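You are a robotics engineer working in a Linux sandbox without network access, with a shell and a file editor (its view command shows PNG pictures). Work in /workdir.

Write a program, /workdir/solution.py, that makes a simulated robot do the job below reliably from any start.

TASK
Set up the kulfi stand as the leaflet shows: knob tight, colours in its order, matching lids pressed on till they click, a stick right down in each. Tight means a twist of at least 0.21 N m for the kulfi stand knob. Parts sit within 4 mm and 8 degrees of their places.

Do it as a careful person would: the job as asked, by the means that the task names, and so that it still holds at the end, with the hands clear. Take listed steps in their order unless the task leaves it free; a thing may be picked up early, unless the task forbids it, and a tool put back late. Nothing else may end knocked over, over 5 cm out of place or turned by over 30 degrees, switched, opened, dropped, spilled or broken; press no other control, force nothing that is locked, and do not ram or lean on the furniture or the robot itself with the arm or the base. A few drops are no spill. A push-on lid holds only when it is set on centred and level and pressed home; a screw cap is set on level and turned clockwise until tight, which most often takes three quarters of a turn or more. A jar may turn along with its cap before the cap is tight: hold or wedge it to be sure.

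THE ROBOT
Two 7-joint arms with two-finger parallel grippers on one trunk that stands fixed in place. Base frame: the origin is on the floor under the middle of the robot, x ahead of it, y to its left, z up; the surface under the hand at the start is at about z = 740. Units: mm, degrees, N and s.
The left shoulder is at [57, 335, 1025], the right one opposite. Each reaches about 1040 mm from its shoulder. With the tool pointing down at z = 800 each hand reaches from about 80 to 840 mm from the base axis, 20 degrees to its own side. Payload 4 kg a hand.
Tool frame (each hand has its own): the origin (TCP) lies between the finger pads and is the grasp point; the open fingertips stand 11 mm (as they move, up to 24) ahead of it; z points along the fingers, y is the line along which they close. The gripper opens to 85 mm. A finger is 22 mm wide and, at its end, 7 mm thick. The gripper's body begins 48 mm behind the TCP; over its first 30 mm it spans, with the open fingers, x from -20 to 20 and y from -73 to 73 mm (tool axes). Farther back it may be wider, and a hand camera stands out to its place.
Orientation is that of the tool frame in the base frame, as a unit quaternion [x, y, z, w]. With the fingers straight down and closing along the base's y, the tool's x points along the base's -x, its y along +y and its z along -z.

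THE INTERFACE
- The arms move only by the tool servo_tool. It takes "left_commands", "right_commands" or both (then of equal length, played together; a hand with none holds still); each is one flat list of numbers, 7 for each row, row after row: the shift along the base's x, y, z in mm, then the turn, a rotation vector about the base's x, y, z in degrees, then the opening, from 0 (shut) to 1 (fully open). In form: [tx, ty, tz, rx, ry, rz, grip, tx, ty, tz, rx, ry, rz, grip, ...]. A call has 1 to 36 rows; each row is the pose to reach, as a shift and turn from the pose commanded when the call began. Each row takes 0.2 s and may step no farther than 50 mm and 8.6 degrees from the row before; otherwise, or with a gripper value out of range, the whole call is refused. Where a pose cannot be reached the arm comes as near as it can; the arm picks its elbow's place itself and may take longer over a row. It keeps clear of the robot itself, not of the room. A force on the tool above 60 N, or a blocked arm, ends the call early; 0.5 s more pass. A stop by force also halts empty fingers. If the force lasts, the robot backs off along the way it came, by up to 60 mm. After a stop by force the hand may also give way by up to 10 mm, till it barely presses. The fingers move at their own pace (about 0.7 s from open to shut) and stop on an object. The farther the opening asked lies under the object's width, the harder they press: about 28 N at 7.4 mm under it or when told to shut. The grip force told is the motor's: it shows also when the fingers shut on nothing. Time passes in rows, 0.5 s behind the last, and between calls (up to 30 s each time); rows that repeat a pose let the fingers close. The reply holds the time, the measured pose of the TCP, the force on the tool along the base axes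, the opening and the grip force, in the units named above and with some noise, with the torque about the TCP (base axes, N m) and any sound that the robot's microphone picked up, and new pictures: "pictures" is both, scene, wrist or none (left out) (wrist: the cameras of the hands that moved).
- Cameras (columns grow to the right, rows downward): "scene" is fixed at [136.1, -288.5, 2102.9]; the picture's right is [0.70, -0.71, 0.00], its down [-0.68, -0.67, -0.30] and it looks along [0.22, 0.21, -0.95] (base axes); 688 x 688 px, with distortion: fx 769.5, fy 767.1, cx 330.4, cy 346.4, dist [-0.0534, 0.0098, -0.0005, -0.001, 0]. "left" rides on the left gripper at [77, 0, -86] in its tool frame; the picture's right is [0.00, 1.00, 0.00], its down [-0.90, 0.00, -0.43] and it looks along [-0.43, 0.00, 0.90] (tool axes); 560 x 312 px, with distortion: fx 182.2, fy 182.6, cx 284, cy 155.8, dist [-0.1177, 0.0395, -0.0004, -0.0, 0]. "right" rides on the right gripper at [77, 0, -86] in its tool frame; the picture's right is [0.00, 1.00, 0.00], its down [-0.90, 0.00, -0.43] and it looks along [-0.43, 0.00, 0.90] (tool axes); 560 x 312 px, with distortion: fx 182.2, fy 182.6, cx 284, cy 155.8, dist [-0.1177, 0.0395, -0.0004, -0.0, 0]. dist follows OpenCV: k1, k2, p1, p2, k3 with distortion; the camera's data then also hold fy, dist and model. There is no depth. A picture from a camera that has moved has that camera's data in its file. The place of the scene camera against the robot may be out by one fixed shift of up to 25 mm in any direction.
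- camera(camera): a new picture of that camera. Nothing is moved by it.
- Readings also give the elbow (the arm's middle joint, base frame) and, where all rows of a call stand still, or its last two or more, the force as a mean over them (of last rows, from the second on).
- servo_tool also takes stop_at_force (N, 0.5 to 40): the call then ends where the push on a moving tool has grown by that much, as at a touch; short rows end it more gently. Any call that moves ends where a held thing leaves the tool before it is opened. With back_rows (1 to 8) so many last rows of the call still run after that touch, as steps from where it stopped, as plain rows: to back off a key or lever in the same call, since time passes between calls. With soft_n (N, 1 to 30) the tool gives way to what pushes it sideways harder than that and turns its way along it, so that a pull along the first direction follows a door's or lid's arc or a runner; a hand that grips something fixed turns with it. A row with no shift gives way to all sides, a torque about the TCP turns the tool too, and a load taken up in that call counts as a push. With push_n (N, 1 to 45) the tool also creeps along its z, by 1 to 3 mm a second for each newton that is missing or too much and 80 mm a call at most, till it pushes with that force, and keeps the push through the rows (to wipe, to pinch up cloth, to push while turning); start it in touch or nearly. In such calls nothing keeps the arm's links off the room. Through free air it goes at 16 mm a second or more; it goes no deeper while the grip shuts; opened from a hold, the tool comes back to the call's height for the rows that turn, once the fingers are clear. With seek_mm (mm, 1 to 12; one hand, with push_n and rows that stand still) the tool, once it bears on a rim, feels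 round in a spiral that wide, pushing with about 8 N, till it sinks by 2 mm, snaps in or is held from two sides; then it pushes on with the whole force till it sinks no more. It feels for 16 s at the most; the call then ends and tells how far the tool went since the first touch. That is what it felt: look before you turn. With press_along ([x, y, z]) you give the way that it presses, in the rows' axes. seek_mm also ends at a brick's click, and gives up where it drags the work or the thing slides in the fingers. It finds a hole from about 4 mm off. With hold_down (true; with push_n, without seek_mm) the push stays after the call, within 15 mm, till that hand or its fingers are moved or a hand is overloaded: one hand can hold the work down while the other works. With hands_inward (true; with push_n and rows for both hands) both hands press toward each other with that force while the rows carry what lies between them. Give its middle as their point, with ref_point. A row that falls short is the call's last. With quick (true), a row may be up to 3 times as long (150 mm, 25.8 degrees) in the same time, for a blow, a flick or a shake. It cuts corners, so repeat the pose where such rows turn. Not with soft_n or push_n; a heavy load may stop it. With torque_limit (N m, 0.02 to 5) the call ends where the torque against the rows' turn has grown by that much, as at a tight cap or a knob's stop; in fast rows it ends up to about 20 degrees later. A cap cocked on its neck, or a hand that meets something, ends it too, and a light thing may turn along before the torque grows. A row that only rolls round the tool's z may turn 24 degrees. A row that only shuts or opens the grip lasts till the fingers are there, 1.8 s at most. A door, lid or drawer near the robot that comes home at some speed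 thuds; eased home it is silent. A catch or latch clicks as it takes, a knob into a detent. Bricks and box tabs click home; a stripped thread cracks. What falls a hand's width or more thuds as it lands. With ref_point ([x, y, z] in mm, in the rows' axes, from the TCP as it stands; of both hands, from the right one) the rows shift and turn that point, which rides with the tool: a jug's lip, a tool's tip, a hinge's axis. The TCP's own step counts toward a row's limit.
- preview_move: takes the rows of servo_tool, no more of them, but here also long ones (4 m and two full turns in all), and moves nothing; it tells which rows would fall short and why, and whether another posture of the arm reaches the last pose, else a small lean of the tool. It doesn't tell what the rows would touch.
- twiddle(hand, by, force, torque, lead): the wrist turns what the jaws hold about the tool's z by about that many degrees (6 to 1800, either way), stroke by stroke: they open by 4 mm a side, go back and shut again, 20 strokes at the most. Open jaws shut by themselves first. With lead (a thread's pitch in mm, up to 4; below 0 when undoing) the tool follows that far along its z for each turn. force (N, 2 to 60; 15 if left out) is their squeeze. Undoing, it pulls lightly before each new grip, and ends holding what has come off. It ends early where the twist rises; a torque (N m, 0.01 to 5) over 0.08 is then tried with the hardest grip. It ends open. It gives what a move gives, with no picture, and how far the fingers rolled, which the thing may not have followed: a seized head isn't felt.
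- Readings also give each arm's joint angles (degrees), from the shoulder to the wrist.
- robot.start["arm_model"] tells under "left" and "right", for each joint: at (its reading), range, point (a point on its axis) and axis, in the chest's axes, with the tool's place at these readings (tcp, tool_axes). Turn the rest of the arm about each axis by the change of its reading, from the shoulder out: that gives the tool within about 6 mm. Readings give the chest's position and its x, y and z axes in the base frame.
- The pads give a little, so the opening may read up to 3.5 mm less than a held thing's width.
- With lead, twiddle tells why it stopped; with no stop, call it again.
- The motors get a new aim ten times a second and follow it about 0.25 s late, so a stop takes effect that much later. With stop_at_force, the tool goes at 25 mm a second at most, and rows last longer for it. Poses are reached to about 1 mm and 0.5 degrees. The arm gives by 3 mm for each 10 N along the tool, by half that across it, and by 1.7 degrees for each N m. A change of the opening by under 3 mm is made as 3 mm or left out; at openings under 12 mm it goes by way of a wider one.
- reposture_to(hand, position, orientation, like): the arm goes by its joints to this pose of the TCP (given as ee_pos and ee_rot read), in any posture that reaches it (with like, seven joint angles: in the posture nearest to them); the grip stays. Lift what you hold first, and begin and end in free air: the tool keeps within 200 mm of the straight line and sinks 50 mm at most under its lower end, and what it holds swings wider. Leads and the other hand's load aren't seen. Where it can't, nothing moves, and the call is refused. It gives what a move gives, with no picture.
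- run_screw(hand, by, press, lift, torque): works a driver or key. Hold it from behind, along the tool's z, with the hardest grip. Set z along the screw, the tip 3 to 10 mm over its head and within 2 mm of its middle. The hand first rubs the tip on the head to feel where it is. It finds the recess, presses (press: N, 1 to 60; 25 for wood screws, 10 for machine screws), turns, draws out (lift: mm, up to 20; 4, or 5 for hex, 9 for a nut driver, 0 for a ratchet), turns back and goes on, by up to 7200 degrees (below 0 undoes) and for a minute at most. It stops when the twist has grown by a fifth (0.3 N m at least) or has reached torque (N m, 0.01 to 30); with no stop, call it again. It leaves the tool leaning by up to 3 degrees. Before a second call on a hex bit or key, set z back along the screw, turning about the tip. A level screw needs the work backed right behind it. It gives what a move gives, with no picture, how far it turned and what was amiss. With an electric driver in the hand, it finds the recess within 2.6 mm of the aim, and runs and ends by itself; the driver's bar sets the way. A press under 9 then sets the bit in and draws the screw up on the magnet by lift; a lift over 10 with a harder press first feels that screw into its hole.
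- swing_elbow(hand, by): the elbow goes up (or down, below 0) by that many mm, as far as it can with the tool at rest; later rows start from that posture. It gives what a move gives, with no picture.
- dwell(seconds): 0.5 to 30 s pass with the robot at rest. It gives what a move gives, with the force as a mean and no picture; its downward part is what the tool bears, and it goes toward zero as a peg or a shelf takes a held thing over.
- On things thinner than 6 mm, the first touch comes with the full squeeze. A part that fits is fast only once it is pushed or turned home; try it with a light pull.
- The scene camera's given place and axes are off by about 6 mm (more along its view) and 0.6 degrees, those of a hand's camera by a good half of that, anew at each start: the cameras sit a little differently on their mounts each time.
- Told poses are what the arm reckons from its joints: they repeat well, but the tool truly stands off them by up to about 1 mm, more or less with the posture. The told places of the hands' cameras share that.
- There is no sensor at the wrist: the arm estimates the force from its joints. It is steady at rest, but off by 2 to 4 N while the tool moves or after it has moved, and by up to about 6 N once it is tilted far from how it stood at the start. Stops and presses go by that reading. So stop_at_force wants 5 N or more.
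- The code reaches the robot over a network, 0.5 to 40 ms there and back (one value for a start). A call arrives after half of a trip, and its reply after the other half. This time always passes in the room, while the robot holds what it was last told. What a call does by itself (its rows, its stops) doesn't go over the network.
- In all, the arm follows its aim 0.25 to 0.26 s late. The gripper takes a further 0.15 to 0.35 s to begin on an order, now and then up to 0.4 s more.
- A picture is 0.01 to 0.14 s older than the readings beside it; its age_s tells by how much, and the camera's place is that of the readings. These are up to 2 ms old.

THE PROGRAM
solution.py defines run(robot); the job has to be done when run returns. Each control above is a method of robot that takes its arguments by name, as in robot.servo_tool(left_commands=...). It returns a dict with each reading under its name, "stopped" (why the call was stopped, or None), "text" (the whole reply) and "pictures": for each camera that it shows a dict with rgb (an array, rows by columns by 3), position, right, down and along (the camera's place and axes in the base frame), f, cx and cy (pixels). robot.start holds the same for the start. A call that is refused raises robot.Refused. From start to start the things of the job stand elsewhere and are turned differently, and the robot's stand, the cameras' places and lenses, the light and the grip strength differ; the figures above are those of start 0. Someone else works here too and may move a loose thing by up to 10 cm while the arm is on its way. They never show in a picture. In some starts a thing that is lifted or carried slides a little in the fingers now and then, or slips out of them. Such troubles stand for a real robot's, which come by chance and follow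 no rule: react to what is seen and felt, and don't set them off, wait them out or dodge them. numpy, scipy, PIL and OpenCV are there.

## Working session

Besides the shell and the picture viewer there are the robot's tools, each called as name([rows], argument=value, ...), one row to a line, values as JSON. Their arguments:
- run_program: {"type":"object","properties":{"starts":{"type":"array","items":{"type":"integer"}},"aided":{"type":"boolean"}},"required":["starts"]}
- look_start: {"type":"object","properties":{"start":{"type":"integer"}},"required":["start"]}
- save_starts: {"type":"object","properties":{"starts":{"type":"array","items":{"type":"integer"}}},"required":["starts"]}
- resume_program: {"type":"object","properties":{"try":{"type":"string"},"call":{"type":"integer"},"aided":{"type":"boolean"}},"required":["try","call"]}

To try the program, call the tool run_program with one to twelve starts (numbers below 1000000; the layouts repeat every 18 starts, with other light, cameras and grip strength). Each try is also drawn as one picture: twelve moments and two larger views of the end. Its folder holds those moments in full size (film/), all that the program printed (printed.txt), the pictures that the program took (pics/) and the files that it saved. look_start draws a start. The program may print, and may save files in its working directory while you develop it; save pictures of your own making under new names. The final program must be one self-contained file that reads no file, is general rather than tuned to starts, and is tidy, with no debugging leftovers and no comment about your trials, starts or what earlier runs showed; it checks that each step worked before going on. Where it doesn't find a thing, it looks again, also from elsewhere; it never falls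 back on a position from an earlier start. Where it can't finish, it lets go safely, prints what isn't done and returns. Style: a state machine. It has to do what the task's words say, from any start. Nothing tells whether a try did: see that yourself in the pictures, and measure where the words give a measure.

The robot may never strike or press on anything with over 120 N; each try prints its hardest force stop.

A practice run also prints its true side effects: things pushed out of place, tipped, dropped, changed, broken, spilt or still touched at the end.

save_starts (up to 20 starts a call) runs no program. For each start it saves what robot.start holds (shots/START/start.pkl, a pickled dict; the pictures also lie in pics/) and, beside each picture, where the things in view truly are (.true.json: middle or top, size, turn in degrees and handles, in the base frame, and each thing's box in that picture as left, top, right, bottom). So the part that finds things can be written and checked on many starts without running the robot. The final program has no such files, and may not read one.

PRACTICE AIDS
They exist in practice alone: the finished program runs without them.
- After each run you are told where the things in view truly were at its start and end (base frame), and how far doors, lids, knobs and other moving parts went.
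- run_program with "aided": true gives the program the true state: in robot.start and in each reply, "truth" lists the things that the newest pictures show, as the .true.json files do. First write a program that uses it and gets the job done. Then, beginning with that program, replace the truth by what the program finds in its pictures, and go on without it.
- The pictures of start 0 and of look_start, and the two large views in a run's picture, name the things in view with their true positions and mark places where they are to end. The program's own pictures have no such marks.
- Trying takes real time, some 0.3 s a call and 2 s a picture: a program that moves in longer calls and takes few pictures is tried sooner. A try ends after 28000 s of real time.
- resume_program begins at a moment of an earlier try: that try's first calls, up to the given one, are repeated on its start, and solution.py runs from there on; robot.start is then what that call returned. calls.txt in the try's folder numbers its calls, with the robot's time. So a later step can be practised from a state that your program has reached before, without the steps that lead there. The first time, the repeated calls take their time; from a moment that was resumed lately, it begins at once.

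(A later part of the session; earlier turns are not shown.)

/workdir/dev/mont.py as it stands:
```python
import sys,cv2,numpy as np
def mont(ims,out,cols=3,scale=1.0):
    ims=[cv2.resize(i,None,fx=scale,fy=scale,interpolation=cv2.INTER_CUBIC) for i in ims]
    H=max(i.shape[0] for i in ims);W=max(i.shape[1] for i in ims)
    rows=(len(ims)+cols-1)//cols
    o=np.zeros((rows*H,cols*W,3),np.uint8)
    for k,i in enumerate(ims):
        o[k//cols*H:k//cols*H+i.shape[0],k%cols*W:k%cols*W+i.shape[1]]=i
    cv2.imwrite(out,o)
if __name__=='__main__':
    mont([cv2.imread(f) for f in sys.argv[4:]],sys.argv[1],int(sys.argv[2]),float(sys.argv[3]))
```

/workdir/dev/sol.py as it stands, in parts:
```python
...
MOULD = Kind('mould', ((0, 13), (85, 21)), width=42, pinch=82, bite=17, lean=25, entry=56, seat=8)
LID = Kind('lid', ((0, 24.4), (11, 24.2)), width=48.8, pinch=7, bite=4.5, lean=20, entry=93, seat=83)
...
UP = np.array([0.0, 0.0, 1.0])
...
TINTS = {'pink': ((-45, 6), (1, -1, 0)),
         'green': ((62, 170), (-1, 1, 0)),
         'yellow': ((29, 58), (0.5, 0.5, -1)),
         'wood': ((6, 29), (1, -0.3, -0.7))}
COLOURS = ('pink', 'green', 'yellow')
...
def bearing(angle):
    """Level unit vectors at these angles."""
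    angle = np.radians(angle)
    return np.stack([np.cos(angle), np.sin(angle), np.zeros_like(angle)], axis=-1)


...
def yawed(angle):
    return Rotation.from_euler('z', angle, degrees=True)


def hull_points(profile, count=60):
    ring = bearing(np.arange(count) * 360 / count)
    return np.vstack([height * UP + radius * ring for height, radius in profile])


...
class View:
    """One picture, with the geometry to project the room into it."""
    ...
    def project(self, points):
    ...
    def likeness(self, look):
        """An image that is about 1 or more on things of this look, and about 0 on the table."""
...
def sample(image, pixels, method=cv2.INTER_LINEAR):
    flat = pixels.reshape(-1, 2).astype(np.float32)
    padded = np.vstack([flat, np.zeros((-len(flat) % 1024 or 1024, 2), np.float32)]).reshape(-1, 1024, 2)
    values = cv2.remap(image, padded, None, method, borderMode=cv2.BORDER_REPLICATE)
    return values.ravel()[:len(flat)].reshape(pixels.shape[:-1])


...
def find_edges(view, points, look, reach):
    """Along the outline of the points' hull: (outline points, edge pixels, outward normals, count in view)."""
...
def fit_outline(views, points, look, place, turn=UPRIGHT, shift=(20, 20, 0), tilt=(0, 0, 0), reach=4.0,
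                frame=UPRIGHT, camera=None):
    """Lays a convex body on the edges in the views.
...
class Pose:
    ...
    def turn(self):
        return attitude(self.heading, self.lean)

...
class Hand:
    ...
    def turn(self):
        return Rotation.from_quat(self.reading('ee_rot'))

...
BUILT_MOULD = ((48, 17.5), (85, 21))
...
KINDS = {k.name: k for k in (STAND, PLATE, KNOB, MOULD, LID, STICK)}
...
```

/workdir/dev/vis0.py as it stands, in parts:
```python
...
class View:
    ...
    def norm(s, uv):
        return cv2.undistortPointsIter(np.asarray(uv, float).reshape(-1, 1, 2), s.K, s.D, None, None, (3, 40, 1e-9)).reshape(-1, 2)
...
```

```bash
cd /workdir/runs; for s in 19 20 23 24 25 28 29 30; do echo "== $s"; grep -E "LIFT|MISS|STOP" 016_start$s/notes.txt | grep -v " ok" | cut -c1-150; done; python /workdir/dev/held.py 016_start*
```

```text
== 19
  98.8 #42   STOP stopped in row 6 (left hand): the held thing left the tool; the commanded pose is now the measured one
 179.6 #80   STOP stopped in row 5 (left hand): the held thing left the tool; the commanded pose is now the measured one
 179.6 #80 LIFT 7 the mould slipped out of the fingers [433.9 163.  925.7] from [434. 163. 740.]
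== 20
  53.6 #19   STOP stopped in row 6 (left hand): the held thing left the tool; the commanded pose is now the measured one
  53.6 #19 LIFT 1 the mould slipped out of the fingers [491.3 384.1 929.9] from [491. 385. 740.]
 166.6 #68   STOP stopped in row 9 (right hand): the held thing left the tool; the commanded pose is now the measured one
 166.6 #68 LIFT 6 the mould slipped out of the fingers [477.2 -60.2 936.2] from [418. -80. 740.]
 231.5 #96   STOP stopped in row 12 (right hand): the held thing left the tool; the commanded pose is now the measured one
 231.5 #96 LIFT 9 the mould slipped out of the fingers [584.4  -4.1 951.5] from [464.  72. 740.]
== 23
== 24
== 25
 161.8 #69   STOP stopped in row 5 (left hand): the held thing left the tool; the commanded pose is now the measured one
 161.8 #69 LIFT 6 the mould slipped out of the fingers [563.7 413.2 920.6] from [563. 414. 740.]
 203.4 #87   STOP stopped in row 13 (left hand): the held thing left the tool; the commanded pose is now the measured one
 203.4 #87 LIFT 8 the mould slipped out of the fingers [625.9  27.7 957.2] from [573. 170. 740.]
== 28
  46.7 #18   STOP stopped in row 7 (right hand): the held thing left the tool; the commanded pose is now the measured one
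  46.7 #18 LIFT 1 the mould slipped out of the fingers [490.9 231.  930.8] from [488. 240. 740.]
  66.0 #27   STOP stopped in row 6 (left hand): the held thing left the tool; the commanded pose is now the measured one
  66.0 #27 LIFT 2 the mould slipped out of the fingers [461.7 316.7 929.2] from [462. 318. 740.]
 235.7 #106   STOP stopped in row 12 (right hand): the held thing left the tool; the commanded pose is now the measured one
 235.7 #106 LIFT 10 the mould slipped out of the fingers [545.3   1.8 946.6] from [502. 134. 740.]
== 29
 142.2 #61   STOP stopped in row 10 (left hand): the held thing left the tool; the commanded pose is now the measured one
 142.2 #61 LIFT 5 the mould slipped out of the fingers [346.1 272.8 928.8] from [328. 289. 740.]
== 30
016_start19 8 filled kulfi mould [-3.8  0.1 31.8] t0 w41.7 | [-4.  -0.1 32.8] t0 w41.7 | [-3.   0.1 31.1] t0 w41.0 | [-2.7  0.6 32.1] t0 w41.0 | [-2.5  0.5 32. ] t1 w40.6 | [-2.4 -0.2 33.1] t1 w40.6 | [-3.4 -0.2 31.7] t1 w41.7 | [-3.3 -0.5 32. ] t1 w41.7 | [-3.5  0.7 32.2] t1 w40.6 | [-4.4  0.5 33. ] t0 w40.6 | [-4.4  0.4 31.7] t0 w40.6 | [-4.6  0.  32.2] t1 w40.6 | [-16.    0.5  32.7] t0 w41.3 | [-15.6   0.7  32.5] t1 w41.3 | [-2.8  0.1 31.9] t1 w41.3 | [-16.2   0.   32.5] t0 w41.0 | [-16.1   0.1  32.5] t0 w41.0 | [-3.7  0.3 32.3] t1 w41.3 | [-5.  -0.  32.6] t0 w41.3 | [-17.4   0.3  32.3] t0 w41.0 | [-17.1   1.   32.3] t0 w41.0 | [-19.    0.3  31.1] t0 w41.0 | [-19.    0.3  31.3] t1 w41.0
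016_start20 7 filled kulfi mould [-7.  -0.1 32.1] t0 w41.3 | [-7.7  0.2 32.8] t0 w41.3 | [-9.9 -0.  32.8] t0 w41.3 | [-10.2   0.5  32.1] t0 w41.6 | [-10.3   0.3  32.3] t0 w41.6 | [-9.9 -0.2 32.8] t0 w40.3 | [-9.9 -0.  32.6] t0 w40.3 | [-10.6   0.5  32.5] t0 w40.3 | [-9.7  0.4 32.6] t1 w40.3 | [-7.1 -0.2 32.4] t0 w41.3 | [-7.  -0.1 32.5] t0 w41.3 | [-6.3 -0.1 32.1] t0 w40.3 | [-6.4 -0.3 32.3] t0 w41.3 | [-6.9  0.  32.4] t0 w41.3 | [-6.9 -0.1 33.2] t0 w41.6 | [-7.6 -0.  33.5] t0 w41.6 | [-6.7 -0.1 31.8] t0 w41.3 | [-9.9  0.2 32.7] t0 w40.6 | [-9.6 -0.4 33. ] t0 w40.6 | [-12.3  -0.1  33.2] t0 w40.6 | [-12.5  -0.2  33. ] t0 w40.6
016_start23 8 filled kulfi mould [ 3.6  0.3 32.1] t0 w40.3 | [ 3.2  0.9 32.3] t1 w40.3 | [ 4.3 -0.1 31.9] t0 w41.0 | [ 4.2 -0.  32.2] t0 w41.0 | [ 3.2 -0.5 32.2] t0 w41.0 | [ 3.1 -0.1 32.3] t0 w41.0 | [ 3.5  0.5 32.1] t0 w40.3 | [ 5.5 -0.1 30.5] t1 w40.0 | [ 2.6  0.  32.2] t0 w41.0 | [ 2.5  0.  33. ] t0 w41.0 | [ 2.6  0.  32.5] t1 w41.0 | [ 2.4  0.6 32.2] t0 w41.0 | [ 0.8 -0.2 31.4] t0 w41.8 | [ 0.7 -0.1 31.5] t0 w41.8 | [ 3.3 -0.  31.8] t0 w40.3 | [ 3.2  0.1 32.2] t1 w40.3 | [ 5.3 -0.7 32.2] t0 w40.0 | [ 5.4 -0.3 32.9] t0 w40.0 | [-1.2 -0.2 30.6] t0 w41.8 | [-0.7 -0.1 30.6] t0 w41.8 | [ 5.3 -0.7 32.1] t1 w40.3 | [ 5.1 -1.  32.2] t1 w40.3 | [ 5.  -0.1 31.8] t0 w40.3 | [ 4.9 -0.5 32.2] t1 w40.3
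016_start24 7 filled kulfi mould [ 0.5 -0.1 30.1] t0 w41.1 | [ 0.3 -0.5 30.5] t0 w41.1 | [-3.  -0.7 32.1] t0 w40.7 | [-3.7 -0.6 32.7] t1 w40.7 | [ 0.1  0.1 30.2] t0 w41.6 | [-0.1 -0.4 30.7] t1 w41.6 | [ 0.8 -0.5 30.6] t0 w41.1 | [ 0.4 -1.  30.5] t0 w41.1 | [-1.4  0.1 31. ] t0 w41.6 | [-1.9  0.  31.7] t0 w41.6 | [-2.8  0.3 31. ] t1 w41.6 | [-3.1  0.  31.6] t0 w41.6 | [ 1.2 -0.7 30.7] t0 w41.6 | [ 0.9 -0.2 30.8] t1 w41.6 | [-3.7 -0.6 32. ] t0 w41.6 | [-3.8 -1.  32.4] t0 w41.6 | [ 0.2  0.3 30.5] t0 w41.1 | [-0.  -0.1 30.6] t0 w41.1 | [-1.5 -0.1 30.7] t0 w41.6 | [-1.4 -0.1 30.9] t1 w41.6 | [-0.7  0.1 30.7] t0 w41.1 | [-1.7 -0.7 30.6] t0 w41.1 | [-0.4  0.4 31.5] t0 w41.1 | [-0.5  0.1 31.4] t1 w41.1
016_start25 7 filled kulfi mould [-10.1  -0.6  32.8] t0 w41.3 | [-9.4 -0.7 33.4] t0 w41.3 | [-10.9   0.1  33.6] t0 w41.3 | [-10.9  -0.3  32.9] t0 w41.3 | [-13.7   0.2  32.1] t0 w40.8 | [-13.3  -0.5  33.3] t0 w40.8 | [-10.6   0.7  31.5] t1 w41.3 | [-10.5  -0.2  32.2] t0 w41.3 | [-13.7  -1.   32.2] t0 w40.8 | [-14.5  -0.5  32.2] t0 w40.8 | [-15.2  -0.3  32.5] t0 w40.5 | [-15.9  -0.4  32.5] t0 w40.5 | [-10.2  -0.2  32.8] t0 w41.6 | [-9.8 -0.  32.4] t0 w41.6 | [-9.3 -0.4 32.5] t1 w41.3 | [-10.   -0.3  32.6] t0 w41.6 | [-10.8   0.2  32.3] t0 w40.5 | [-10.8  -0.5  33.2] t1 w40.5 | [-9.4 -0.1 32.6] t1 w41.6 | [-8.8  0.1 32.9] t1 w41.3 | [-8.7  0.3 32.4] t0 w41.3 | [-9.   0.8 32.8] t0 w41.3
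016_start28 7 filled kulfi mould [-3.8  0.2 32. ] t0 w40.8 | [-4.5  0.1 32.2] t0 w40.8 | [-10.   -0.4  33. ] t1 w41.6 | [-7.1  0.3 32.4] t0 w41.6 | [-3.4 -0.1 31.8] t0 w40.8 | [-3.  -0.  32.6] t0 w40.8 | [-3.   0.1 31. ] t0 w40.8 | [-4.2 -0.  31.8] t0 w40.8 | [ 0.5  0.3 31.4] t1 w41.3 | [-0.2  0.1 31.7] t1 w41.3 | [-4.3 -0.8 31.7] t1 w40.8 | [-4.4 -0.8 32. ] t1 w40.8 | [-5.5 -0.7 31.9] t0 w40.8 | [-5.1 -0.2 31.6] t1 w40.8 | [-3.2  0.2 31.5] t1 w40.3 | [-3.7  0.4 31.9] t1 w40.3 | [-1.9 -0.1 30.7] t0 w41.3 | [-1.3 -0.3 31.3] t0 w41.3 | [-4.6  0.4 31.7] t1 w40.3 | [-4.  -0.1 31.7] t0 w40.8 | [-4.   0.3 31.9] t0 w40.8
016_start29 8 filled kulfi mould [-0.   0.3 31.4] t1 w40.9 | [ 0.   0.5 31.7] t1 w40.9 | [ 0.2 -0.6 30.7] t1 w41.2 | [-0.6 -1.  31.4] t1 w41.2 | [ 3.1  0.3 31.6] t1 w41.2 | [ 2.6 -0.  32.2] t1 w41.2 | [-0.2 -0.5 31.3] t0 w40.3 | [ 0.   0.1 32. ] t0 w40.3 | [ 1.7  0.2 31.6] t1 w41.2 | [ 2.3  0.7 31.7] t1 w41.2 | [ 3.   0.9 31.5] t1 w41.2 | [ 3.1  0.1 31.9] t0 w40.9 | [ 0.3  0.2 30.9] t0 w41.2 | [ 0.6 -0.1 30.9] t0 w41.2 | [-0.6 -0.3 31.2] t1 w41.5 | [-0.4 -0.2 31.9] t0 w41.5 | [-0.4  0.4 31.7] t0 w41.2 | [-0.9 -0.5 31.7] t0 w41.2 | [-0.7  0.2 31.2] t0 w41.2 | [-1.1 -0.3 31.4] t1 w41.2 | [-0.5  0.  31.2] t0 w40.3 | [-0.6 -0.  31.8] t0 w40.3 | [ 0.8  0.  30.5] t0 w40.0 | [ 0.1 -0.1 30.8] t0 w40.0
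016_start30 7 filled kulfi mould [-0.6  0.1 30.6] t0 w41.0 | [-0.7 -0.6 31.5] t0 w41.0 | [-6.7 -0.7 32.4] t0 w40.7 | [-7.  -0.6 32.7] t1 w40.7 | [-6.7 -0.1 32.6] t0 w41.8 | [-6.9 -0.1 32.8] t0 w41.8 | [ 0.  -0.  30.4] t0 w41.0 | [-0.4  0.3 31.5] t0 w41.0 | [-7.4  0.5 32.3] t0 w41.8 | [-8.3  0.6 32.9] t0 w41.8 | [-8.7  0.3 32. ] t1 w41.8 | [-9.2  0.9 32.3] t1 w41.8 | [ 0.2 -0.3 30.4] t0 w40.3 | [-0.2 -0.3 31.7] t0 w40.3 | [-0.2 -0.1 30.7] t0 w40.0 | [ 0.2  0.2 31.7] t0 w40.0 | [-1.9  0.7 31.5] t0 w41.0 | [-2.2  1.  31.6] t1 w41.0 | [-1.1  0.1 31.6] t0 w40.3 | [-1.3 -0.2 32.3] t1 w40.3 | [-2.4 -0.  31.1] t1 w41.0 | [-2.4  0.3 31.7] t1 w41.0 | [-2.7  1.1 31.4] t2 w41.8 | [-3.5  1.7 31. ] t2 w41.8
```

```bash
cd /workdir/runs; show(){ grep -v "taken" 015_start$1/notes.txt | grep -B$3 -m$4 "$2" | cut -c1-200; echo; }; show 22 "not in its hole" 12 1; show 26 "not in its hole" 12 1; show 23 "not where it was" 10 1; show 20 "plate did not" 12 1; show 21 "PRINT lids" 14 3
```

```text
 249.6 #116 locate mould green 8 match 0.94 sup 0.60 g 0.68 moved [-0.77 -0.42  0.  ] at [443.47 272.58 740.  ]
 252.5 #117 grasp left -0.63 err [-0.29  0.27 -0.63]
 254.3 #118 shut 40.30 35.9 [-0.29  0.27 -0.53]
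 254.3 #119 hold mould dry sup 0.41 g 0.44 shift [ 0.99  0.21 -0.99] tilt [ 0.01 -0.14  0.  ] w 40.30
 254.3 #119 heading 0.03 -50.00
 258.0 #121 hold mould  sup 0.38 g 0.07 shift [-0.13  0.1  -0.22] tilt [-0.04 -0.15  0.  ] w 40.30
 258.0 #121 stand 1.00 0.42 [0.   0.41 0.  ] [565.89  56.88 740.  ]
 258.0 #121 stand yaw 36.82
 260.9 #123 poise err [-0.35  0.27]
 260.9 #124 hold mould dry sup 0.55 g 0.35 shift [ 0.44  0.15 -0.52] tilt [0.04 0.16 0.  ] w 40.30
 264.5 #125 set down mould left -0.20 err [ 0.15 -0.33] F [ 0.   1.9 -0.6] True
 267.1 #128 built mould 1 match 0.93 sup 0.49 g 0.31 off [ 0.09 -0.84  0.  ] [622.98  31.64 748.  ]
 267.1 #128 PRINT moulds: the mould is not in its hole

 311.0 #157 locate mould green 8 match 0.77 sup 0.62 g 0.47 moved [ 0.8 -1.9  0. ] at [441.01 376.1  740.  ]
 315.0 #159 grasp left -0.60 err [ 0.29 -0.   -0.6 ]
 316.6 #160 shut 41.60 30.7 [ 0.39  0.1  -0.5 ]
 316.6 #161 hold mould dry sup 0.51 g 0.31 shift [-0.08  0.51 -0.64] tilt [ 0.01  0.33 -0.  ] w 41.60
 316.6 #161 heading 0.02 -50.00
 320.8 #163 hold mould  sup 0.56 g 0.26 shift [-0.16  0.42 -0.55] tilt [ 0.1  -0.29  0.  ] w 41.60
 320.8 #163 stand 1.00 0.22 [ 0.48 -0.43  0.  ] [623.21 -18.7  740.  ]
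 320.8 #163 stand yaw 29.16
 323.8 #165 poise err [ 0.07 -0.38]
 323.8 #166 hold mould dry sup 0.40 g 0.11 shift [0.69 0.03 0.21] tilt [ 0.28 -0.14  0.  ] w 41.60
 327.5 #167 set down mould left 0.75 err [-0.03 -0.68] F [-0.3 -0.8 -0.4] True
 330.0 #170 built mould 4 match 0.88 sup 0.49 g 0.21 off [-0.91 -0.1   0.  ] [569.06  12.99 748.  ]
 330.0 #170 PRINT moulds: the mould is not in its hole

 241.1 #109 set down mould left 0.90 err [0.87 0.64] F [-0.5  0.9  2.5] True
 243.5 #112 built mould 0 match 0.81 sup 0.98 g 0.20 off [1.78 0.57 0.  ] [503.11 112.   748.  ]
 243.5 #112 STATE MOULDS 3
 243.5 #112 plan mould 1 cost 0.51 right lean 5.00 heading 60.00 from [379.31 242.   740.  ]
 245.7 #114 locate mould green 8 match 0.98 sup 0.28 g 0.41 moved [-0.65 -0.02  0.  ] at [378.66 241.98 740.  ]
 245.7 #114 locate mould green 120 match 0.98 sup 0.28 g 0.41 moved [-0.65 -0.02  0.  ] at [378.66 241.98 740.  ]
 245.7 #114 locate mould green 120 match 0.14 sup 0.00 g 0.00 moved [24. 28.  0.] at [403.31 270.   740.  ]
 247.5 #116 locate mould green 8 match 0.98 sup 0.39 g 0.46 moved [-0.36 -0.91  0.  ] at [378.95 241.09 740.  ]
 247.5 #116 locate mould green 160 match 0.98 sup 0.39 g 0.46 moved [-0.36 -0.91  0.  ] at [378.95 241.09 740.  ]
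 247.5 #116 locate mould green 160 match 0.15 sup 0.00 g 0.00 moved [ -67. -164.    0.] at [312.31  78.   740.  ]
 247.5 #116 PRINT moulds: the mould is not where it was

  60.9 #27 locate plate light 8 match 1.00 sup 0.98 g 0.47 moved [2.4  2.45 0.  ] at [718.23 204.45 740.  ]
  62.2 #29 locate plate light 8 match 0.90 sup 1.00 g 0.98 moved [-0.34 -0.4   0.  ] at [717.9  204.04 740.  ]
  64.4 #30 grasp left -0.34 err [ 0.01 -0.06 -0.34]
  65.9 #31 shut 28.80 33.9 [-0.19  0.04 -0.04]
  65.9 #32 hold plate dry sup 1.00 g 0.15 shift [ 0.5  -0.05 -1.58] tilt [ 0.04 -0.26  0.  ] w 28.80
  69.1 #34 hold plate  sup 0.86 g 0.15 shift [ 0.5  -0.03 -1.58] tilt [ 0.03 -0.26  0.  ] w 28.80
  69.1 #34 held yaw change -0.02
  69.1 #34 stand 1.00 0.41 [-0.3  -1.09  0.  ] [602.53 -19.14 740.  ]
  69.1 #34 stand yaw 31.03
  72.6 #36 poise err [-0.58  0.23]
  72.6 #37 hold plate dry sup 1.00 g -0.10 shift [-3.06 -0.23 -0.19] tilt [ 0.55 -0.23 -0.  ] w 25.60
  76.2 #39 set down plate left 12.33 err [ 2.22 -2.37] F [ 2.  -1.4 -0.4] True
  76.2 #39 PRINT plate: the plate did not go down on the post

 420.5 #249 built mould 4 match 0.91 sup 0.44 g 0.21 off [1.49 1.83 0.  ] [467.   -38.98 748.  ]
 420.5 #249 stand 0.98 0.40 [1.65 0.68 0.  ] [516.53 -77.62 740.  ]
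 420.5 #249 heading 1.25 50.00
 421.5 #251 hold lid  sup 0.62 g 0.03 shift [ 0.1  -0.16 -0.1 ] tilt [ 0.06 -0.46 -0.  ] w 48.10
 421.5 #251 built mould 4 match 0.94 sup 0.48 g 0.37 off [-0.14  1.26  0.  ] [467.02 -38.87 748.  ]
 421.5 #251 stand 0.98 0.44 [0.23 0.1  0.  ] [516.77 -77.52 740.  ]
 421.5 #251 heading 1.31 50.00
 423.3 #253 hold lid  sup 0.59 g 0.03 shift [ 0.   -0.05 -0.01] tilt [ 0.09 -0.8   0.  ] w 48.10
 423.3 #253 built mould 4 match 0.86 sup 0.47 g 0.40 off [-0.03  1.04  0.  ] [467.36 -38.99 748.  ]
 423.3 #253 stand 1.00 0.21 [ 0.13 -0.18  0.  ] [516.89 -77.7  740.  ]
 423.3 #253 heading 1.33 50.00
 425.1 #255 hold lid  sup 0.60 g -0.05 shift [-0.04  0.    0.2 ] tilt [ 0.03 -0.05 -0.  ] w 48.10
 425.1 #255 built mould 4 match 0.96 sup 0.42 g 0.40 off [-1.02  1.3   0.  ] [466.5  -38.91 748.  ]
 425.1 #255 stand 1.00 0.38 [-0.76  0.07  0.  ] [516.13 -77.63 740.  ]
 425.1 #255 PRINT lids: the place for the lid is not in sight
--
 479.8 #289 built lid 4 match 0.96 sup 0.66 g 0.07 off [-1.67  0.17  0.  ] [465.08 -39.97 823.  ]
 479.8 #289 STATE LIDS 12
 479.8 #289 plan lid 2 cost 1.25 right lean -5.00 heading -10.00 from [ 413.13 -452.    740.  ]
 482.9 #291 locate lid yellow 8 match 1.00 sup 0.92 g -0.21 moved [-0.79 -1.31  0.  ] at [ 412.34 -453.31  740.  ]
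 484.4 #293 locate lid yellow 8 match 0.94 sup 0.98 g 0.21 moved [-0.14  0.63  0.  ] at [ 412.2  -452.67  740.  ]
 486.6 #294 grasp left 0.32 err [ 0.54 -0.25  0.32]
 488.4 #295 shut 49.10 44.6 [ 0.64 -0.25  0.42]
 488.4 #296 hold lid dry sup 0.82 g 0.14 shift [-0.15 -0.46 -0.72] tilt [-0.03 -1.11  0.  ] w 49.10
 488.4 #296 heading 1.02 -10.00
 492.8 #298 hold lid  sup 0.84 g 0.22 shift [ 0.07 -0.51 -1.18] tilt [-0.11 -1.48 -0.  ] w 49.10
 492.8 #298 built mould 2 match 0.96 sup 1.00 g 0.29 off [0.47 0.35 0.  ] [ 508.81 -138.79  748.  ]
 495.5 #300 poise err [-0.44  0.36]
 495.5 #301 hold lid dry sup 0.75 g -0.05 shift [ 0.19 -0.03  0.49] tilt [-0.02 -0.58 -0.  ] w 49.10
 498.4 #303 set down lid left 5.92 err [0.56 0.06] F [0.5 0.6 2.3] True
 498.4 #303 PRINT lids: the lid did not go over its mould
--
 525.6 #318 stock lid pink [(np.float64(0.73), array([ 532., -221.]))]
 525.6 #318 STATE LIDS 12
 525.6 #318 plan lid 2 cost 2.05 right lean -5.00 heading -10.00 from [ 413.13 -452.    740.  ]
 532.0 #321 locate lid yellow 8 match 1.00 sup 0.86 g -0.15 moved [-0.2  -0.67  0.  ] at [ 412.93 -452.67  740.  ]
 533.6 #323 locate lid yellow 8 match 0.94 sup 0.96 g 0.27 moved [-0.5   0.24  0.  ] at [ 412.43 -452.44  740.  ]
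 535.7 #324 grasp left -0.08 err [-0.19 -0.09 -0.08]
 537.4 #325 shut 48.90 44.5 [-0.19 -0.09  0.02]
 537.4 #326 hold lid dry sup 0.85 g 0.18 shift [ 0.09 -0.46 -0.88] tilt [ 0.   -0.69  0.  ] w 48.90
 537.4 #326 heading 1.15 -10.00
 541.7 #328 hold lid  sup 0.84 g 0.22 shift [ 0.13 -0.39 -1.08] tilt [-0.07 -1.24 -0.  ] w 48.90
 541.7 #328 built mould 2 match 0.98 sup 1.00 g 0.26 off [0.92 0.47 0.  ] [ 509.27 -138.67  748.  ]
 544.4 #330 poise err [-0.4  -0.12]
 544.4 #331 hold lid dry sup 0.78 g -0.05 shift [ 0.23 -0.02  0.51] tilt [ 0.02 -0.54 -0.  ] w 48.90
 547.2 #333 set down lid left 8.04 err [0.7  0.28] F [-0.1 -0.7  2.1] True
 547.2 #333 PRINT lids: the lid did not go over its mould
```

```bash
cd /workdir/dev; cat > rp.py <<'E'
import pickle,glob,json,sys,os,numpy as np,cv2
from scipy.spatial.transform import Rotation as R
def load(run):
    LOG,SN=pickle.load(open('/workdir/runs/%s/log.pkl'%run,'rb'))
    files=sorted(glob.glob('/workdir/runs/%s/pics/*.png'%run),key=lambda f:int(os.path.basename(f).split('_')[0]))
    files=[f for f in files if not os.path.basename(f).startswith('000_')]
    pics={};k=0;last=LOG[0][2];state={}
    for i,(n,kw,r) in enumerate(LOG):
        if isinstance(r,str): continue
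        if 'left_ee_pos' in r: last=r
        if n=='camera':
            assert files[k].endswith(kw['camera']+'.png'),(files[k],kw)
            pics[i]=files[k];k+=1;state[i]=last
    return LOG,SN,pics,state
if __name__=='__main__':
    LOG,SN,pics,state=load(sys.argv[1])
    print(' '.join(pics[int(i)] for i in sys.argv[2:]))
E
python mont.py /workdir/v/a.png 2 1.4 $(python rp.py 015_start21 298 301 331 255) $(python rp.py 015_start22 128) $(python rp.py 015_start23 114); python - <<'E'
from rp import *
LOG,SN,pics,state=load('015_start21')
for i in (298,301,331):
    print(i,state[i]['right_ee_pos'],[(t['name'][-8:],t['centre'],t['tilt']) for t in LOG[i][2]['truth'] if np.hypot(t['centre'][0]-509,t['centre'][1]+139)<70])
for i in (302,303,332,333): print(i,LOG[i][1].keys(),LOG[i][2]['right_ee_pos'],LOG[i][2]['right_ee_rot'],LOG[i][2]['right_ft_force'],LOG[i][2]['right_moment'],LOG[i][2]['stopped'])
E
grep -v taken ../runs/015_start21/notes.txt | grep -A14 "547.2 #333 PRINT" | cut -c1-160;  grep -v taken ../runs/015_start21/notes.txt | grep -A12 "plan lid 2" | tail -13| cut -c1-160
```

```text
298 [456.4, -129.8, 952.5] [('fi stand', [515.0, -78.0, 780.0], 0), ('fi plate', [515.0, -78.0, 800.0], 0), ('fi mould', [507.0, -139.0, 790.0], 0), ('fi mould', [564.0, -117.0, 790.0], 0), ('fi mould', [458.0, -102.0, 790.0], 0), ('and knob', [515.0, -78.0, 821.0], 0), ('ould lid', [455.0, -130.0, 936.0], 0)]
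301 [509.9, -139.2, 865.5] [('fi stand', [515.0, -78.0, 780.0], 0), ('fi plate', [515.0, -78.0, 800.0], 0), ('fi mould', [507.0, -139.0, 790.0], 0), ('fi mould', [564.0, -117.0, 790.0], 0), ('fi mould', [458.0, -102.0, 790.0], 0), ('and knob', [515.0, -78.0, 821.0], 0), ('ould lid', [509.0, -140.0, 849.0], 2)]
331 [509.6, -139.3, 865.7] [('fi stand', [515.0, -78.0, 780.0], 0), ('fi plate', [515.0, -78.0, 800.0], 0), ('fi mould', [508.0, -139.0, 790.0], 0), ('fi mould', [564.0, -117.0, 790.0], 0), ('fi mould', [458.0, -102.0, 790.0], 0), ('and knob', [515.0, -78.0, 821.0], 0), ('ould lid', [509.0, -140.0, 850.0], 2)]
302 dict_keys(['right_commands', 'stop_at_force']) [510.7, -139.5, 853.3] [0.996, -0.085, -0.03, -0.003] [0.6, 0.5, 1.9] [-0.19, -0.1, 0.11] stopped in row 6 (right hand): the force on the tool changed by as much as was asked; the commanded pose now lies on the row's line, as far along as the tool got
303 dict_keys(['right_commands', 'stop_at_force']) [510.9, -139.5, 853.3] [0.996, -0.088, -0.031, -0.003] [0.5, 0.6, 2.3] [-0.2, -0.11, 0.08] stopped in row 4 (right hand): the force on the tool changed by as much as was asked; the commanded pose now lies on the row's line, as far along as the tool got
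332 dict_keys(['right_commands', 'stop_at_force']) [509.8, -138.6, 855.3] [0.996, -0.088, -0.031, -0.002] [0.8, -1.3, 1.3] [0.07, -0.09, 0.09] stopped in row 5 (right hand): the force on the tool changed by as much as was asked; the commanded pose now lies on the row's line, as far along as the tool got
333 dict_keys(['right_commands', 'stop_at_force']) [510.7, -138.9, 855.1] [0.995, -0.088, -0.036, -0.002] [-0.1, -0.7, 2.1] [-0.04, -0.2, 0.1] stopped in row 3 (right hand): the force on the tool changed by as much as was asked; the commanded pose now lies on the row's line, as far along as the tool got
 547.2 #333 PRINT lids: the lid did not go over its mould
 547.2 #333 STATE RECOVER 12
 558.9 #337 STATE SURVEY 12
 574.2 #348 stock lid yellow [(np.float64(0.94), array([ 413., -452.]))]
 574.2 #348 stock lid pink [(np.float64(0.72), array([ 532., -221.]))]
 574.2 #348 STATE LIDS 12
 574.2 #348 plan lid 2 cost 2.05 right lean -5.00 heading -10.00 from [ 413.13 -452.    740.  ]
 580.7 #351 locate lid yellow 8 match 1.00 sup 0.91 g -0.25 moved [0.19 0.27 0.  ] at [ 413.32 -451.73  740.  ]
 582.3 #353 locate lid yellow 8 match 0.93 sup 0.98 g 0.28 moved [-0.49  0.63  0.  ] at [ 412.82 -451.09  740.  ]
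 584.4 #354 grasp left 0.02 err [0.92 0.07 0.02]
 586.3 #355 shut 48.90 44.3 [0.92 0.07 0.02]
 586.3 #356 hold lid dry sup 0.81 g 0.19 shift [ 0.25 -0.48 -0.69] tilt [ 0.15 -0.71  0.  ] w 48.90
 586.3 #356 heading 1.06 -10.00
 590.6 #358 hold lid  sup 0.84 g 0.20 shift [ 0.34 -0.51 -0.92] tilt [ 0.04 -1.58 -0.  ] w 48.90
 590.6 #358 built mould 2 match 1.00 sup 1.00 g 0.26 off [0.82 0.69 0.  ] [ 509.17 -138.45  748.  ]
 574.2 #348 plan lid 2 cost 2.05 right lean -5.00 heading -10.00 from [ 413.13 -452.    740.  ]
 580.7 #351 locate lid yellow 8 match 1.00 sup 0.91 g -0.25 moved [0.19 0.27 0.  ] at [ 413.32 -451.73  740.  ]
 582.3 #353 locate lid yellow 8 match 0.93 sup 0.98 g 0.28 moved [-0.49  0.63  0.  ] at [ 412.82 -451.09  740.  ]
 584.4 #354 grasp left 0.02 err [0.92 0.07 0.02]
 586.3 #355 shut 48.90 44.3 [0.92 0.07 0.02]
 586.3 #356 hold lid dry sup 0.81 g 0.19 shift [ 0.25 -0.48 -0.69] tilt [ 0.15 -0.71  0.  ] w 48.90
 586.3 #356 heading 1.06 -10.00
 590.6 #358 hold lid  sup 0.84 g 0.20 shift [ 0.34 -0.51 -0.92] tilt [ 0.04 -1.58 -0.  ] w 48.90
 590.6 #358 built mould 2 match 1.00 sup 1.00 g 0.26 off [0.82 0.69 0.  ] [ 509.17 -138.45  748.  ]
 593.3 #360 poise err [-0.23  0.03]
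 593.3 #361 hold lid dry sup 0.73 g -0.07 shift [ 0.14 -0.02  0.48] tilt [-0.03 -0.2   0.  ] w 48.90
 596.4 #363 set down lid left 3.54 err [-0.53  0.53] F [-0.2  1.8  1.2] True
 598.5 #364   ! {'heard': 'snap'}
```

View /workdir/v/a.png

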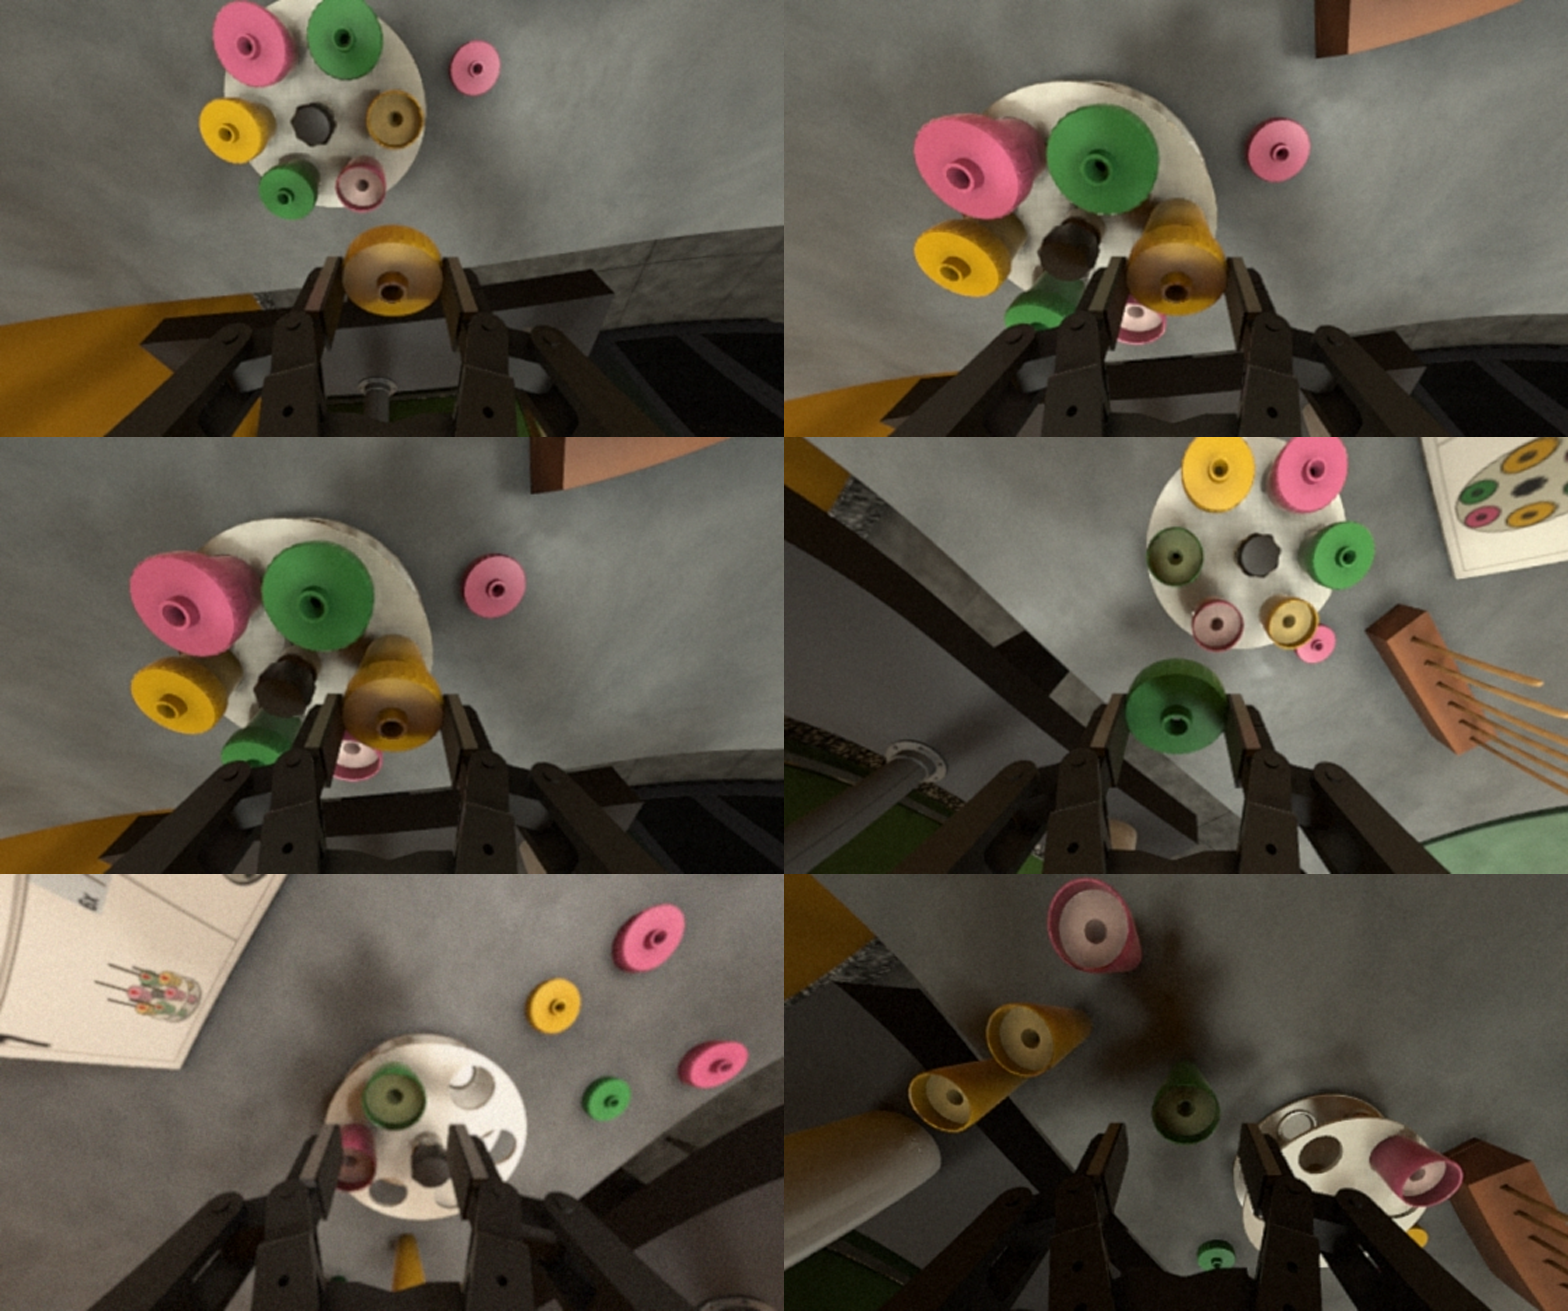

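```bash
cd /workdir/dev; cat > ev.py <<'E'
from rp import *
import io,importlib
import sol as S
from sol import *
def job_at(SN,i):
    k=max([c for c in SN if c<=i and c>20] or [min(c for c in SN if c>20)])
    class Up(pickle.Unpickler):
        def persistent_load(s,k): return None if k=='robot' else getattr(S,k[6:]) if k.startswith('class ') else S.KINDS[k]
    return Up(io.BytesIO(SN[k])).load()[0]
def mkview(LOG,SN,pics,state,i,cams=None):
    h=LOG[i][1]['camera']; p=dict(LOG[i][2]['pictures'][h]); p['rgb']=cv2.imread(pics[i])[...,::-1]
    d=job_at(SN,i)
    if h=='scene': return View(p,d['scene_camera'])
    cam=[x for x in d['hands'] if x.name==h][0].camera; s=state[i]
    return View(p,cam,np.array(s[h+'_ee_pos']),R.from_quat(s[h+'_ee_rot']),s[h+'_gripper_width'])
E
python - <<'E'
from ev import *
LOG,SN,pics,state=load('015_start24')
ids=[i for i in pics if i>140 and LOG[i][1]['camera']!='scene'][:8]
vs=[mkview(LOG,SN,pics,state,i) for i in ids]
for az in range(0,360,30):
    t=yawed(az)*R.from_euler('y',84,degrees=True)
    f=fit_outline(vs,hull_points(MOULD.profile)-42.5*UP,'pink',np.array([636,114,758.]),t,shift=(9,9,9),tilt=(20,20,20),reach=8)
    if f.support>.6: print(az,f.support,f.place,f.turn.apply(UP)); best=f
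for sh in (85,78,75,72,69,65,60):
  for r0 in (12.5,13,13.5):
    f=fit_outline(vs[4:6],hull_points(((0,r0),(sh,21),(85,21)))-42.5*UP,'pink',best.place,best.turn,shift=(9,9,9),tilt=(20,20,20))
    v=vs[4]; on,px,n,c=find_edges(v,f.place+f.turn.apply(hull_points(((0,r0),(sh,21),(85,21)))-42.5*UP),'pink',2); r=((v.project(on)-px)*n).sum(1)
    print(sh,r0,round(f.support,3),round(f.growth,2),f.place,f.turn.apply(UP),r.std().round(3))
E
```

```text
0 0.6786226685796269 [637.36 113.82 756.9 ] [0.79 0.59 0.15]
30 0.8900144717800289 [636.27 113.05 758.06] [0.79 0.61 0.09]
60 0.8753623188405797 [636.27 113.07 758.06] [0.79 0.61 0.08]
85 12.5 0.838 0.16 [635.86 113.24 758.54] [0.78 0.62 0.1 ] 0.381
85 13 0.881 -0.14 [636.05 113.3  759.18] [0.78 0.61 0.1 ] 0.393
85 13.5 0.949 0.03 [636.2  113.45 759.7 ] [0.78 0.61 0.14] 0.334
78 12.5 0.987 -0.07 [635.85 113.16 759.13] [0.78 0.62 0.09] 0.318
78 13 0.996 -0.09 [635.99 113.25 759.41] [0.78 0.62 0.1 ] 0.281
78 13.5 1.0 -0.09 [636.17 113.37 759.42] [0.78 0.61 0.12] 0.245
75 12.5 0.992 -0.0 [635.78 113.12 759.28] [0.78 0.62 0.08] 0.29
75 13 0.996 -0.06 [635.98 113.23 759.44] [0.78 0.62 0.1 ] 0.241
75 13.5 1.0 -0.2 [636.13 113.33 759.55] [0.78 0.61 0.11] 0.219
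72 12.5 0.992 -0.03 [635.79 113.13 759.24] [0.78 0.62 0.08] 0.288
72 13 1.0 -0.12 [635.99 113.21 759.34] [0.78 0.62 0.09] 0.239
72 13.5 1.0 -0.19 [636.18 113.37 759.63] [0.78 0.61 0.11] 0.219
69 12.5 1.0 -0.12 [635.81 113.11 759.43] [0.78 0.62 0.08] 0.277
69 13 0.996 -0.08 [636.02 113.18 759.3 ] [0.78 0.62 0.09] 0.244
69 13.5 0.996 -0.23 [636.17 113.32 759.57] [0.78 0.62 0.1 ] 0.225
65 12.5 0.996 0.0 [635.87 113.15 759.14] [0.78 0.62 0.08] 0.335
65 13 1.0 -0.05 [636.05 113.18 759.52] [0.78 0.62 0.09] 0.306
65 13.5 1.0 -0.21 [636.14 113.33 759.43] [0.78 0.61 0.1 ] 0.285
60 12.5 0.949 -0.05 [635.88 113.2  759.48] [0.78 0.62 0.09] 0.441
60 13 0.987 -0.15 [636.03 113.2  759.59] [0.78 0.62 0.09] 0.399
60 13.5 0.987 -0.15 [636.2  113.36 760.03] [0.78 0.61 0.11] 0.413
```

```bash
cd /workdir/dev; cat > ev2.py <<'E'
from ev import *
import os
if not os.path.exists('cases.pkl'):
    cases=[]
    for s in range(18,28):
        LOG,SN,pics,state=load('015_start%d'%s)
        notes=open('/workdir/runs/015_start%d/notes.txt'%s).read().splitlines()
        for l in notes:
            w=l.split()
            if len(w)>4 and w[2] in('locate','built') and w[3] in('mould','lid'):
                i=int(w[1][1:]); at=np.array(l[l.rfind('[')+1:l.rfind(']')].split(),float)
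                c=[t for t in LOG[i][2]['truth'] if t['name'].endswith(w[3]) and np.hypot(*(at[:2]-t['centre'][:2]))<5 and t['tilt']<3 and abs(t['foot_top_z'][0]-at[2])<3]
                if not c or any(e[0]==s and e[1]==i for e in cases): continue
                cases.append((s,i,w[2],w[3],np.array([*c[0]['centre'][:2],at[2]])))
    pickle.dump(cases,open('cases.pkl','wb'))
cases=pickle.load(open('cases.pkl','rb'))
runs={s:load('015_start%d'%s) for s in range(18,28)}
views=[]
for s,i,what,name,foot in cases:
    v=mkview(*runs[s],i)
    top=foot+(85 if name=='mould' else 11)*UP+bearing(np.arange(12)*30.)*19
    col=max(COLOURS,key=lambda c:sample(v.likeness(c),v.project(top)).mean())
    views.append((v,col))
def evaluate(label,mould,built):
    rng=np.random.default_rng(0); res={}
    for (s,i,what,name,foot),(v,col) in zip(cases,views):
        prof=LID.profile if name=='lid' else mould if what=='locate' else built
        f=S.fit_outline([v],hull_points(prof),col,foot+(*rng.uniform(-2,2,2),0))
        res.setdefault((what,name,col),[]).append((np.linalg.norm(f.place-foot),f.support,f.growth))
    print(label)
    for k in sorted(res):
        a=np.array(res[k]); print('  %-28s n%3d err rms %.2f max %.2f  sup mean %.2f min %.2f  g %.2f..%.2f'%(k,len(a),np.sqrt((a[:,0]**2).mean()),a[:,0].max(),a[:,1].mean(),a[:,1].min(),a[:,2].min(),a[:,2].max()))
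if __name__=='__main__':
    evaluate('old',MOULD.profile,BUILT_MOULD)
    m,b=((0,13),(73,21),(85,21)),((48,18.2),(73,21),(85,21))
    evaluate('profile',m,b)
    TINTS['green']=((62,170),(-0.7,1,-0.3))
    evaluate('green',m,b)
E
python ev2.py
```

```text
old
  ('built', 'lid', 'yellow')   n 12 err rms 1.28 max 1.91  sup mean 0.92 min 0.79  g -0.49..0.09
  ('built', 'mould', 'green')  n 30 err rms 1.04 max 2.06  sup mean 0.64 min 0.27  g 0.04..0.46
  ('built', 'mould', 'pink')   n 24 err rms 0.98 max 1.70  sup mean 0.95 min 0.86  g 0.12..0.55
  ('built', 'mould', 'yellow') n 21 err rms 1.10 max 1.82  sup mean 0.94 min 0.81  g 0.00..0.44
  ('locate', 'lid', 'yellow')  n 14 err rms 0.88 max 1.34  sup mean 0.96 min 0.86  g -0.48..0.28
  ('locate', 'mould', 'green') n 26 err rms 0.99 max 2.13  sup mean 0.73 min 0.31  g 0.15..0.75
  ('locate', 'mould', 'pink')  n 17 err rms 0.96 max 1.76  sup mean 0.95 min 0.87  g 0.28..0.72
  ('locate', 'mould', 'yellow') n 13 err rms 1.03 max 1.56  sup mean 0.96 min 0.87  g 0.08..0.48
profile
  ('built', 'lid', 'yellow')   n 12 err rms 1.28 max 1.91  sup mean 0.92 min 0.79  g -0.49..0.09
  ('built', 'mould', 'green')  n 30 err rms 1.12 max 2.07  sup mean 0.64 min 0.33  g -0.12..0.42
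  ('built', 'mould', 'pink')   n 24 err rms 0.97 max 1.84  sup mean 0.94 min 0.79  g -0.08..0.35
  ('built', 'mould', 'yellow') n 21 err rms 1.00 max 1.76  sup mean 0.93 min 0.74  g -0.19..0.24
  ('locate', 'lid', 'yellow')  n 14 err rms 0.88 max 1.34  sup mean 0.96 min 0.86  g -0.48..0.28
  ('locate', 'mould', 'green') n 26 err rms 1.07 max 2.16  sup mean 0.72 min 0.30  g -0.03..0.64
  ('locate', 'mould', 'pink')  n 17 err rms 1.01 max 1.70  sup mean 0.98 min 0.88  g 0.08..0.49
  ('locate', 'mould', 'yellow') n 13 err rms 1.08 max 1.94  sup mean 0.95 min 0.87  g -0.12..0.28
green
  ('built', 'lid', 'yellow')   n 12 err rms 1.28 max 1.91  sup mean 0.92 min 0.79  g -0.49..0.09
  ('built', 'mould', 'green')  n 30 err rms 1.11 max 2.09  sup mean 0.72 min 0.37  g -0.22..0.35
  ('built', 'mould', 'pink')   n 24 err rms 0.97 max 1.84  sup mean 0.94 min 0.79  g -0.08..0.35
  ('built', 'mould', 'yellow') n 21 err rms 1.00 max 1.76  sup mean 0.93 min 0.74  g -0.19..0.24
  ('locate', 'lid', 'yellow')  n 14 err rms 0.88 max 1.34  sup mean 0.96 min 0.86  g -0.48..0.28
  ('locate', 'mould', 'green') n 26 err rms 1.02 max 2.21  sup mean 0.80 min 0.53  g -0.12..0.56
  ('locate', 'mould', 'pink')  n 17 err rms 1.01 max 1.70  sup mean 0.98 min 0.88  g 0.08..0.49
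  ('locate', 'mould', 'yellow') n 13 err rms 1.08 max 1.94  sup mean 0.95 min 0.87  g -0.12..0.28
```

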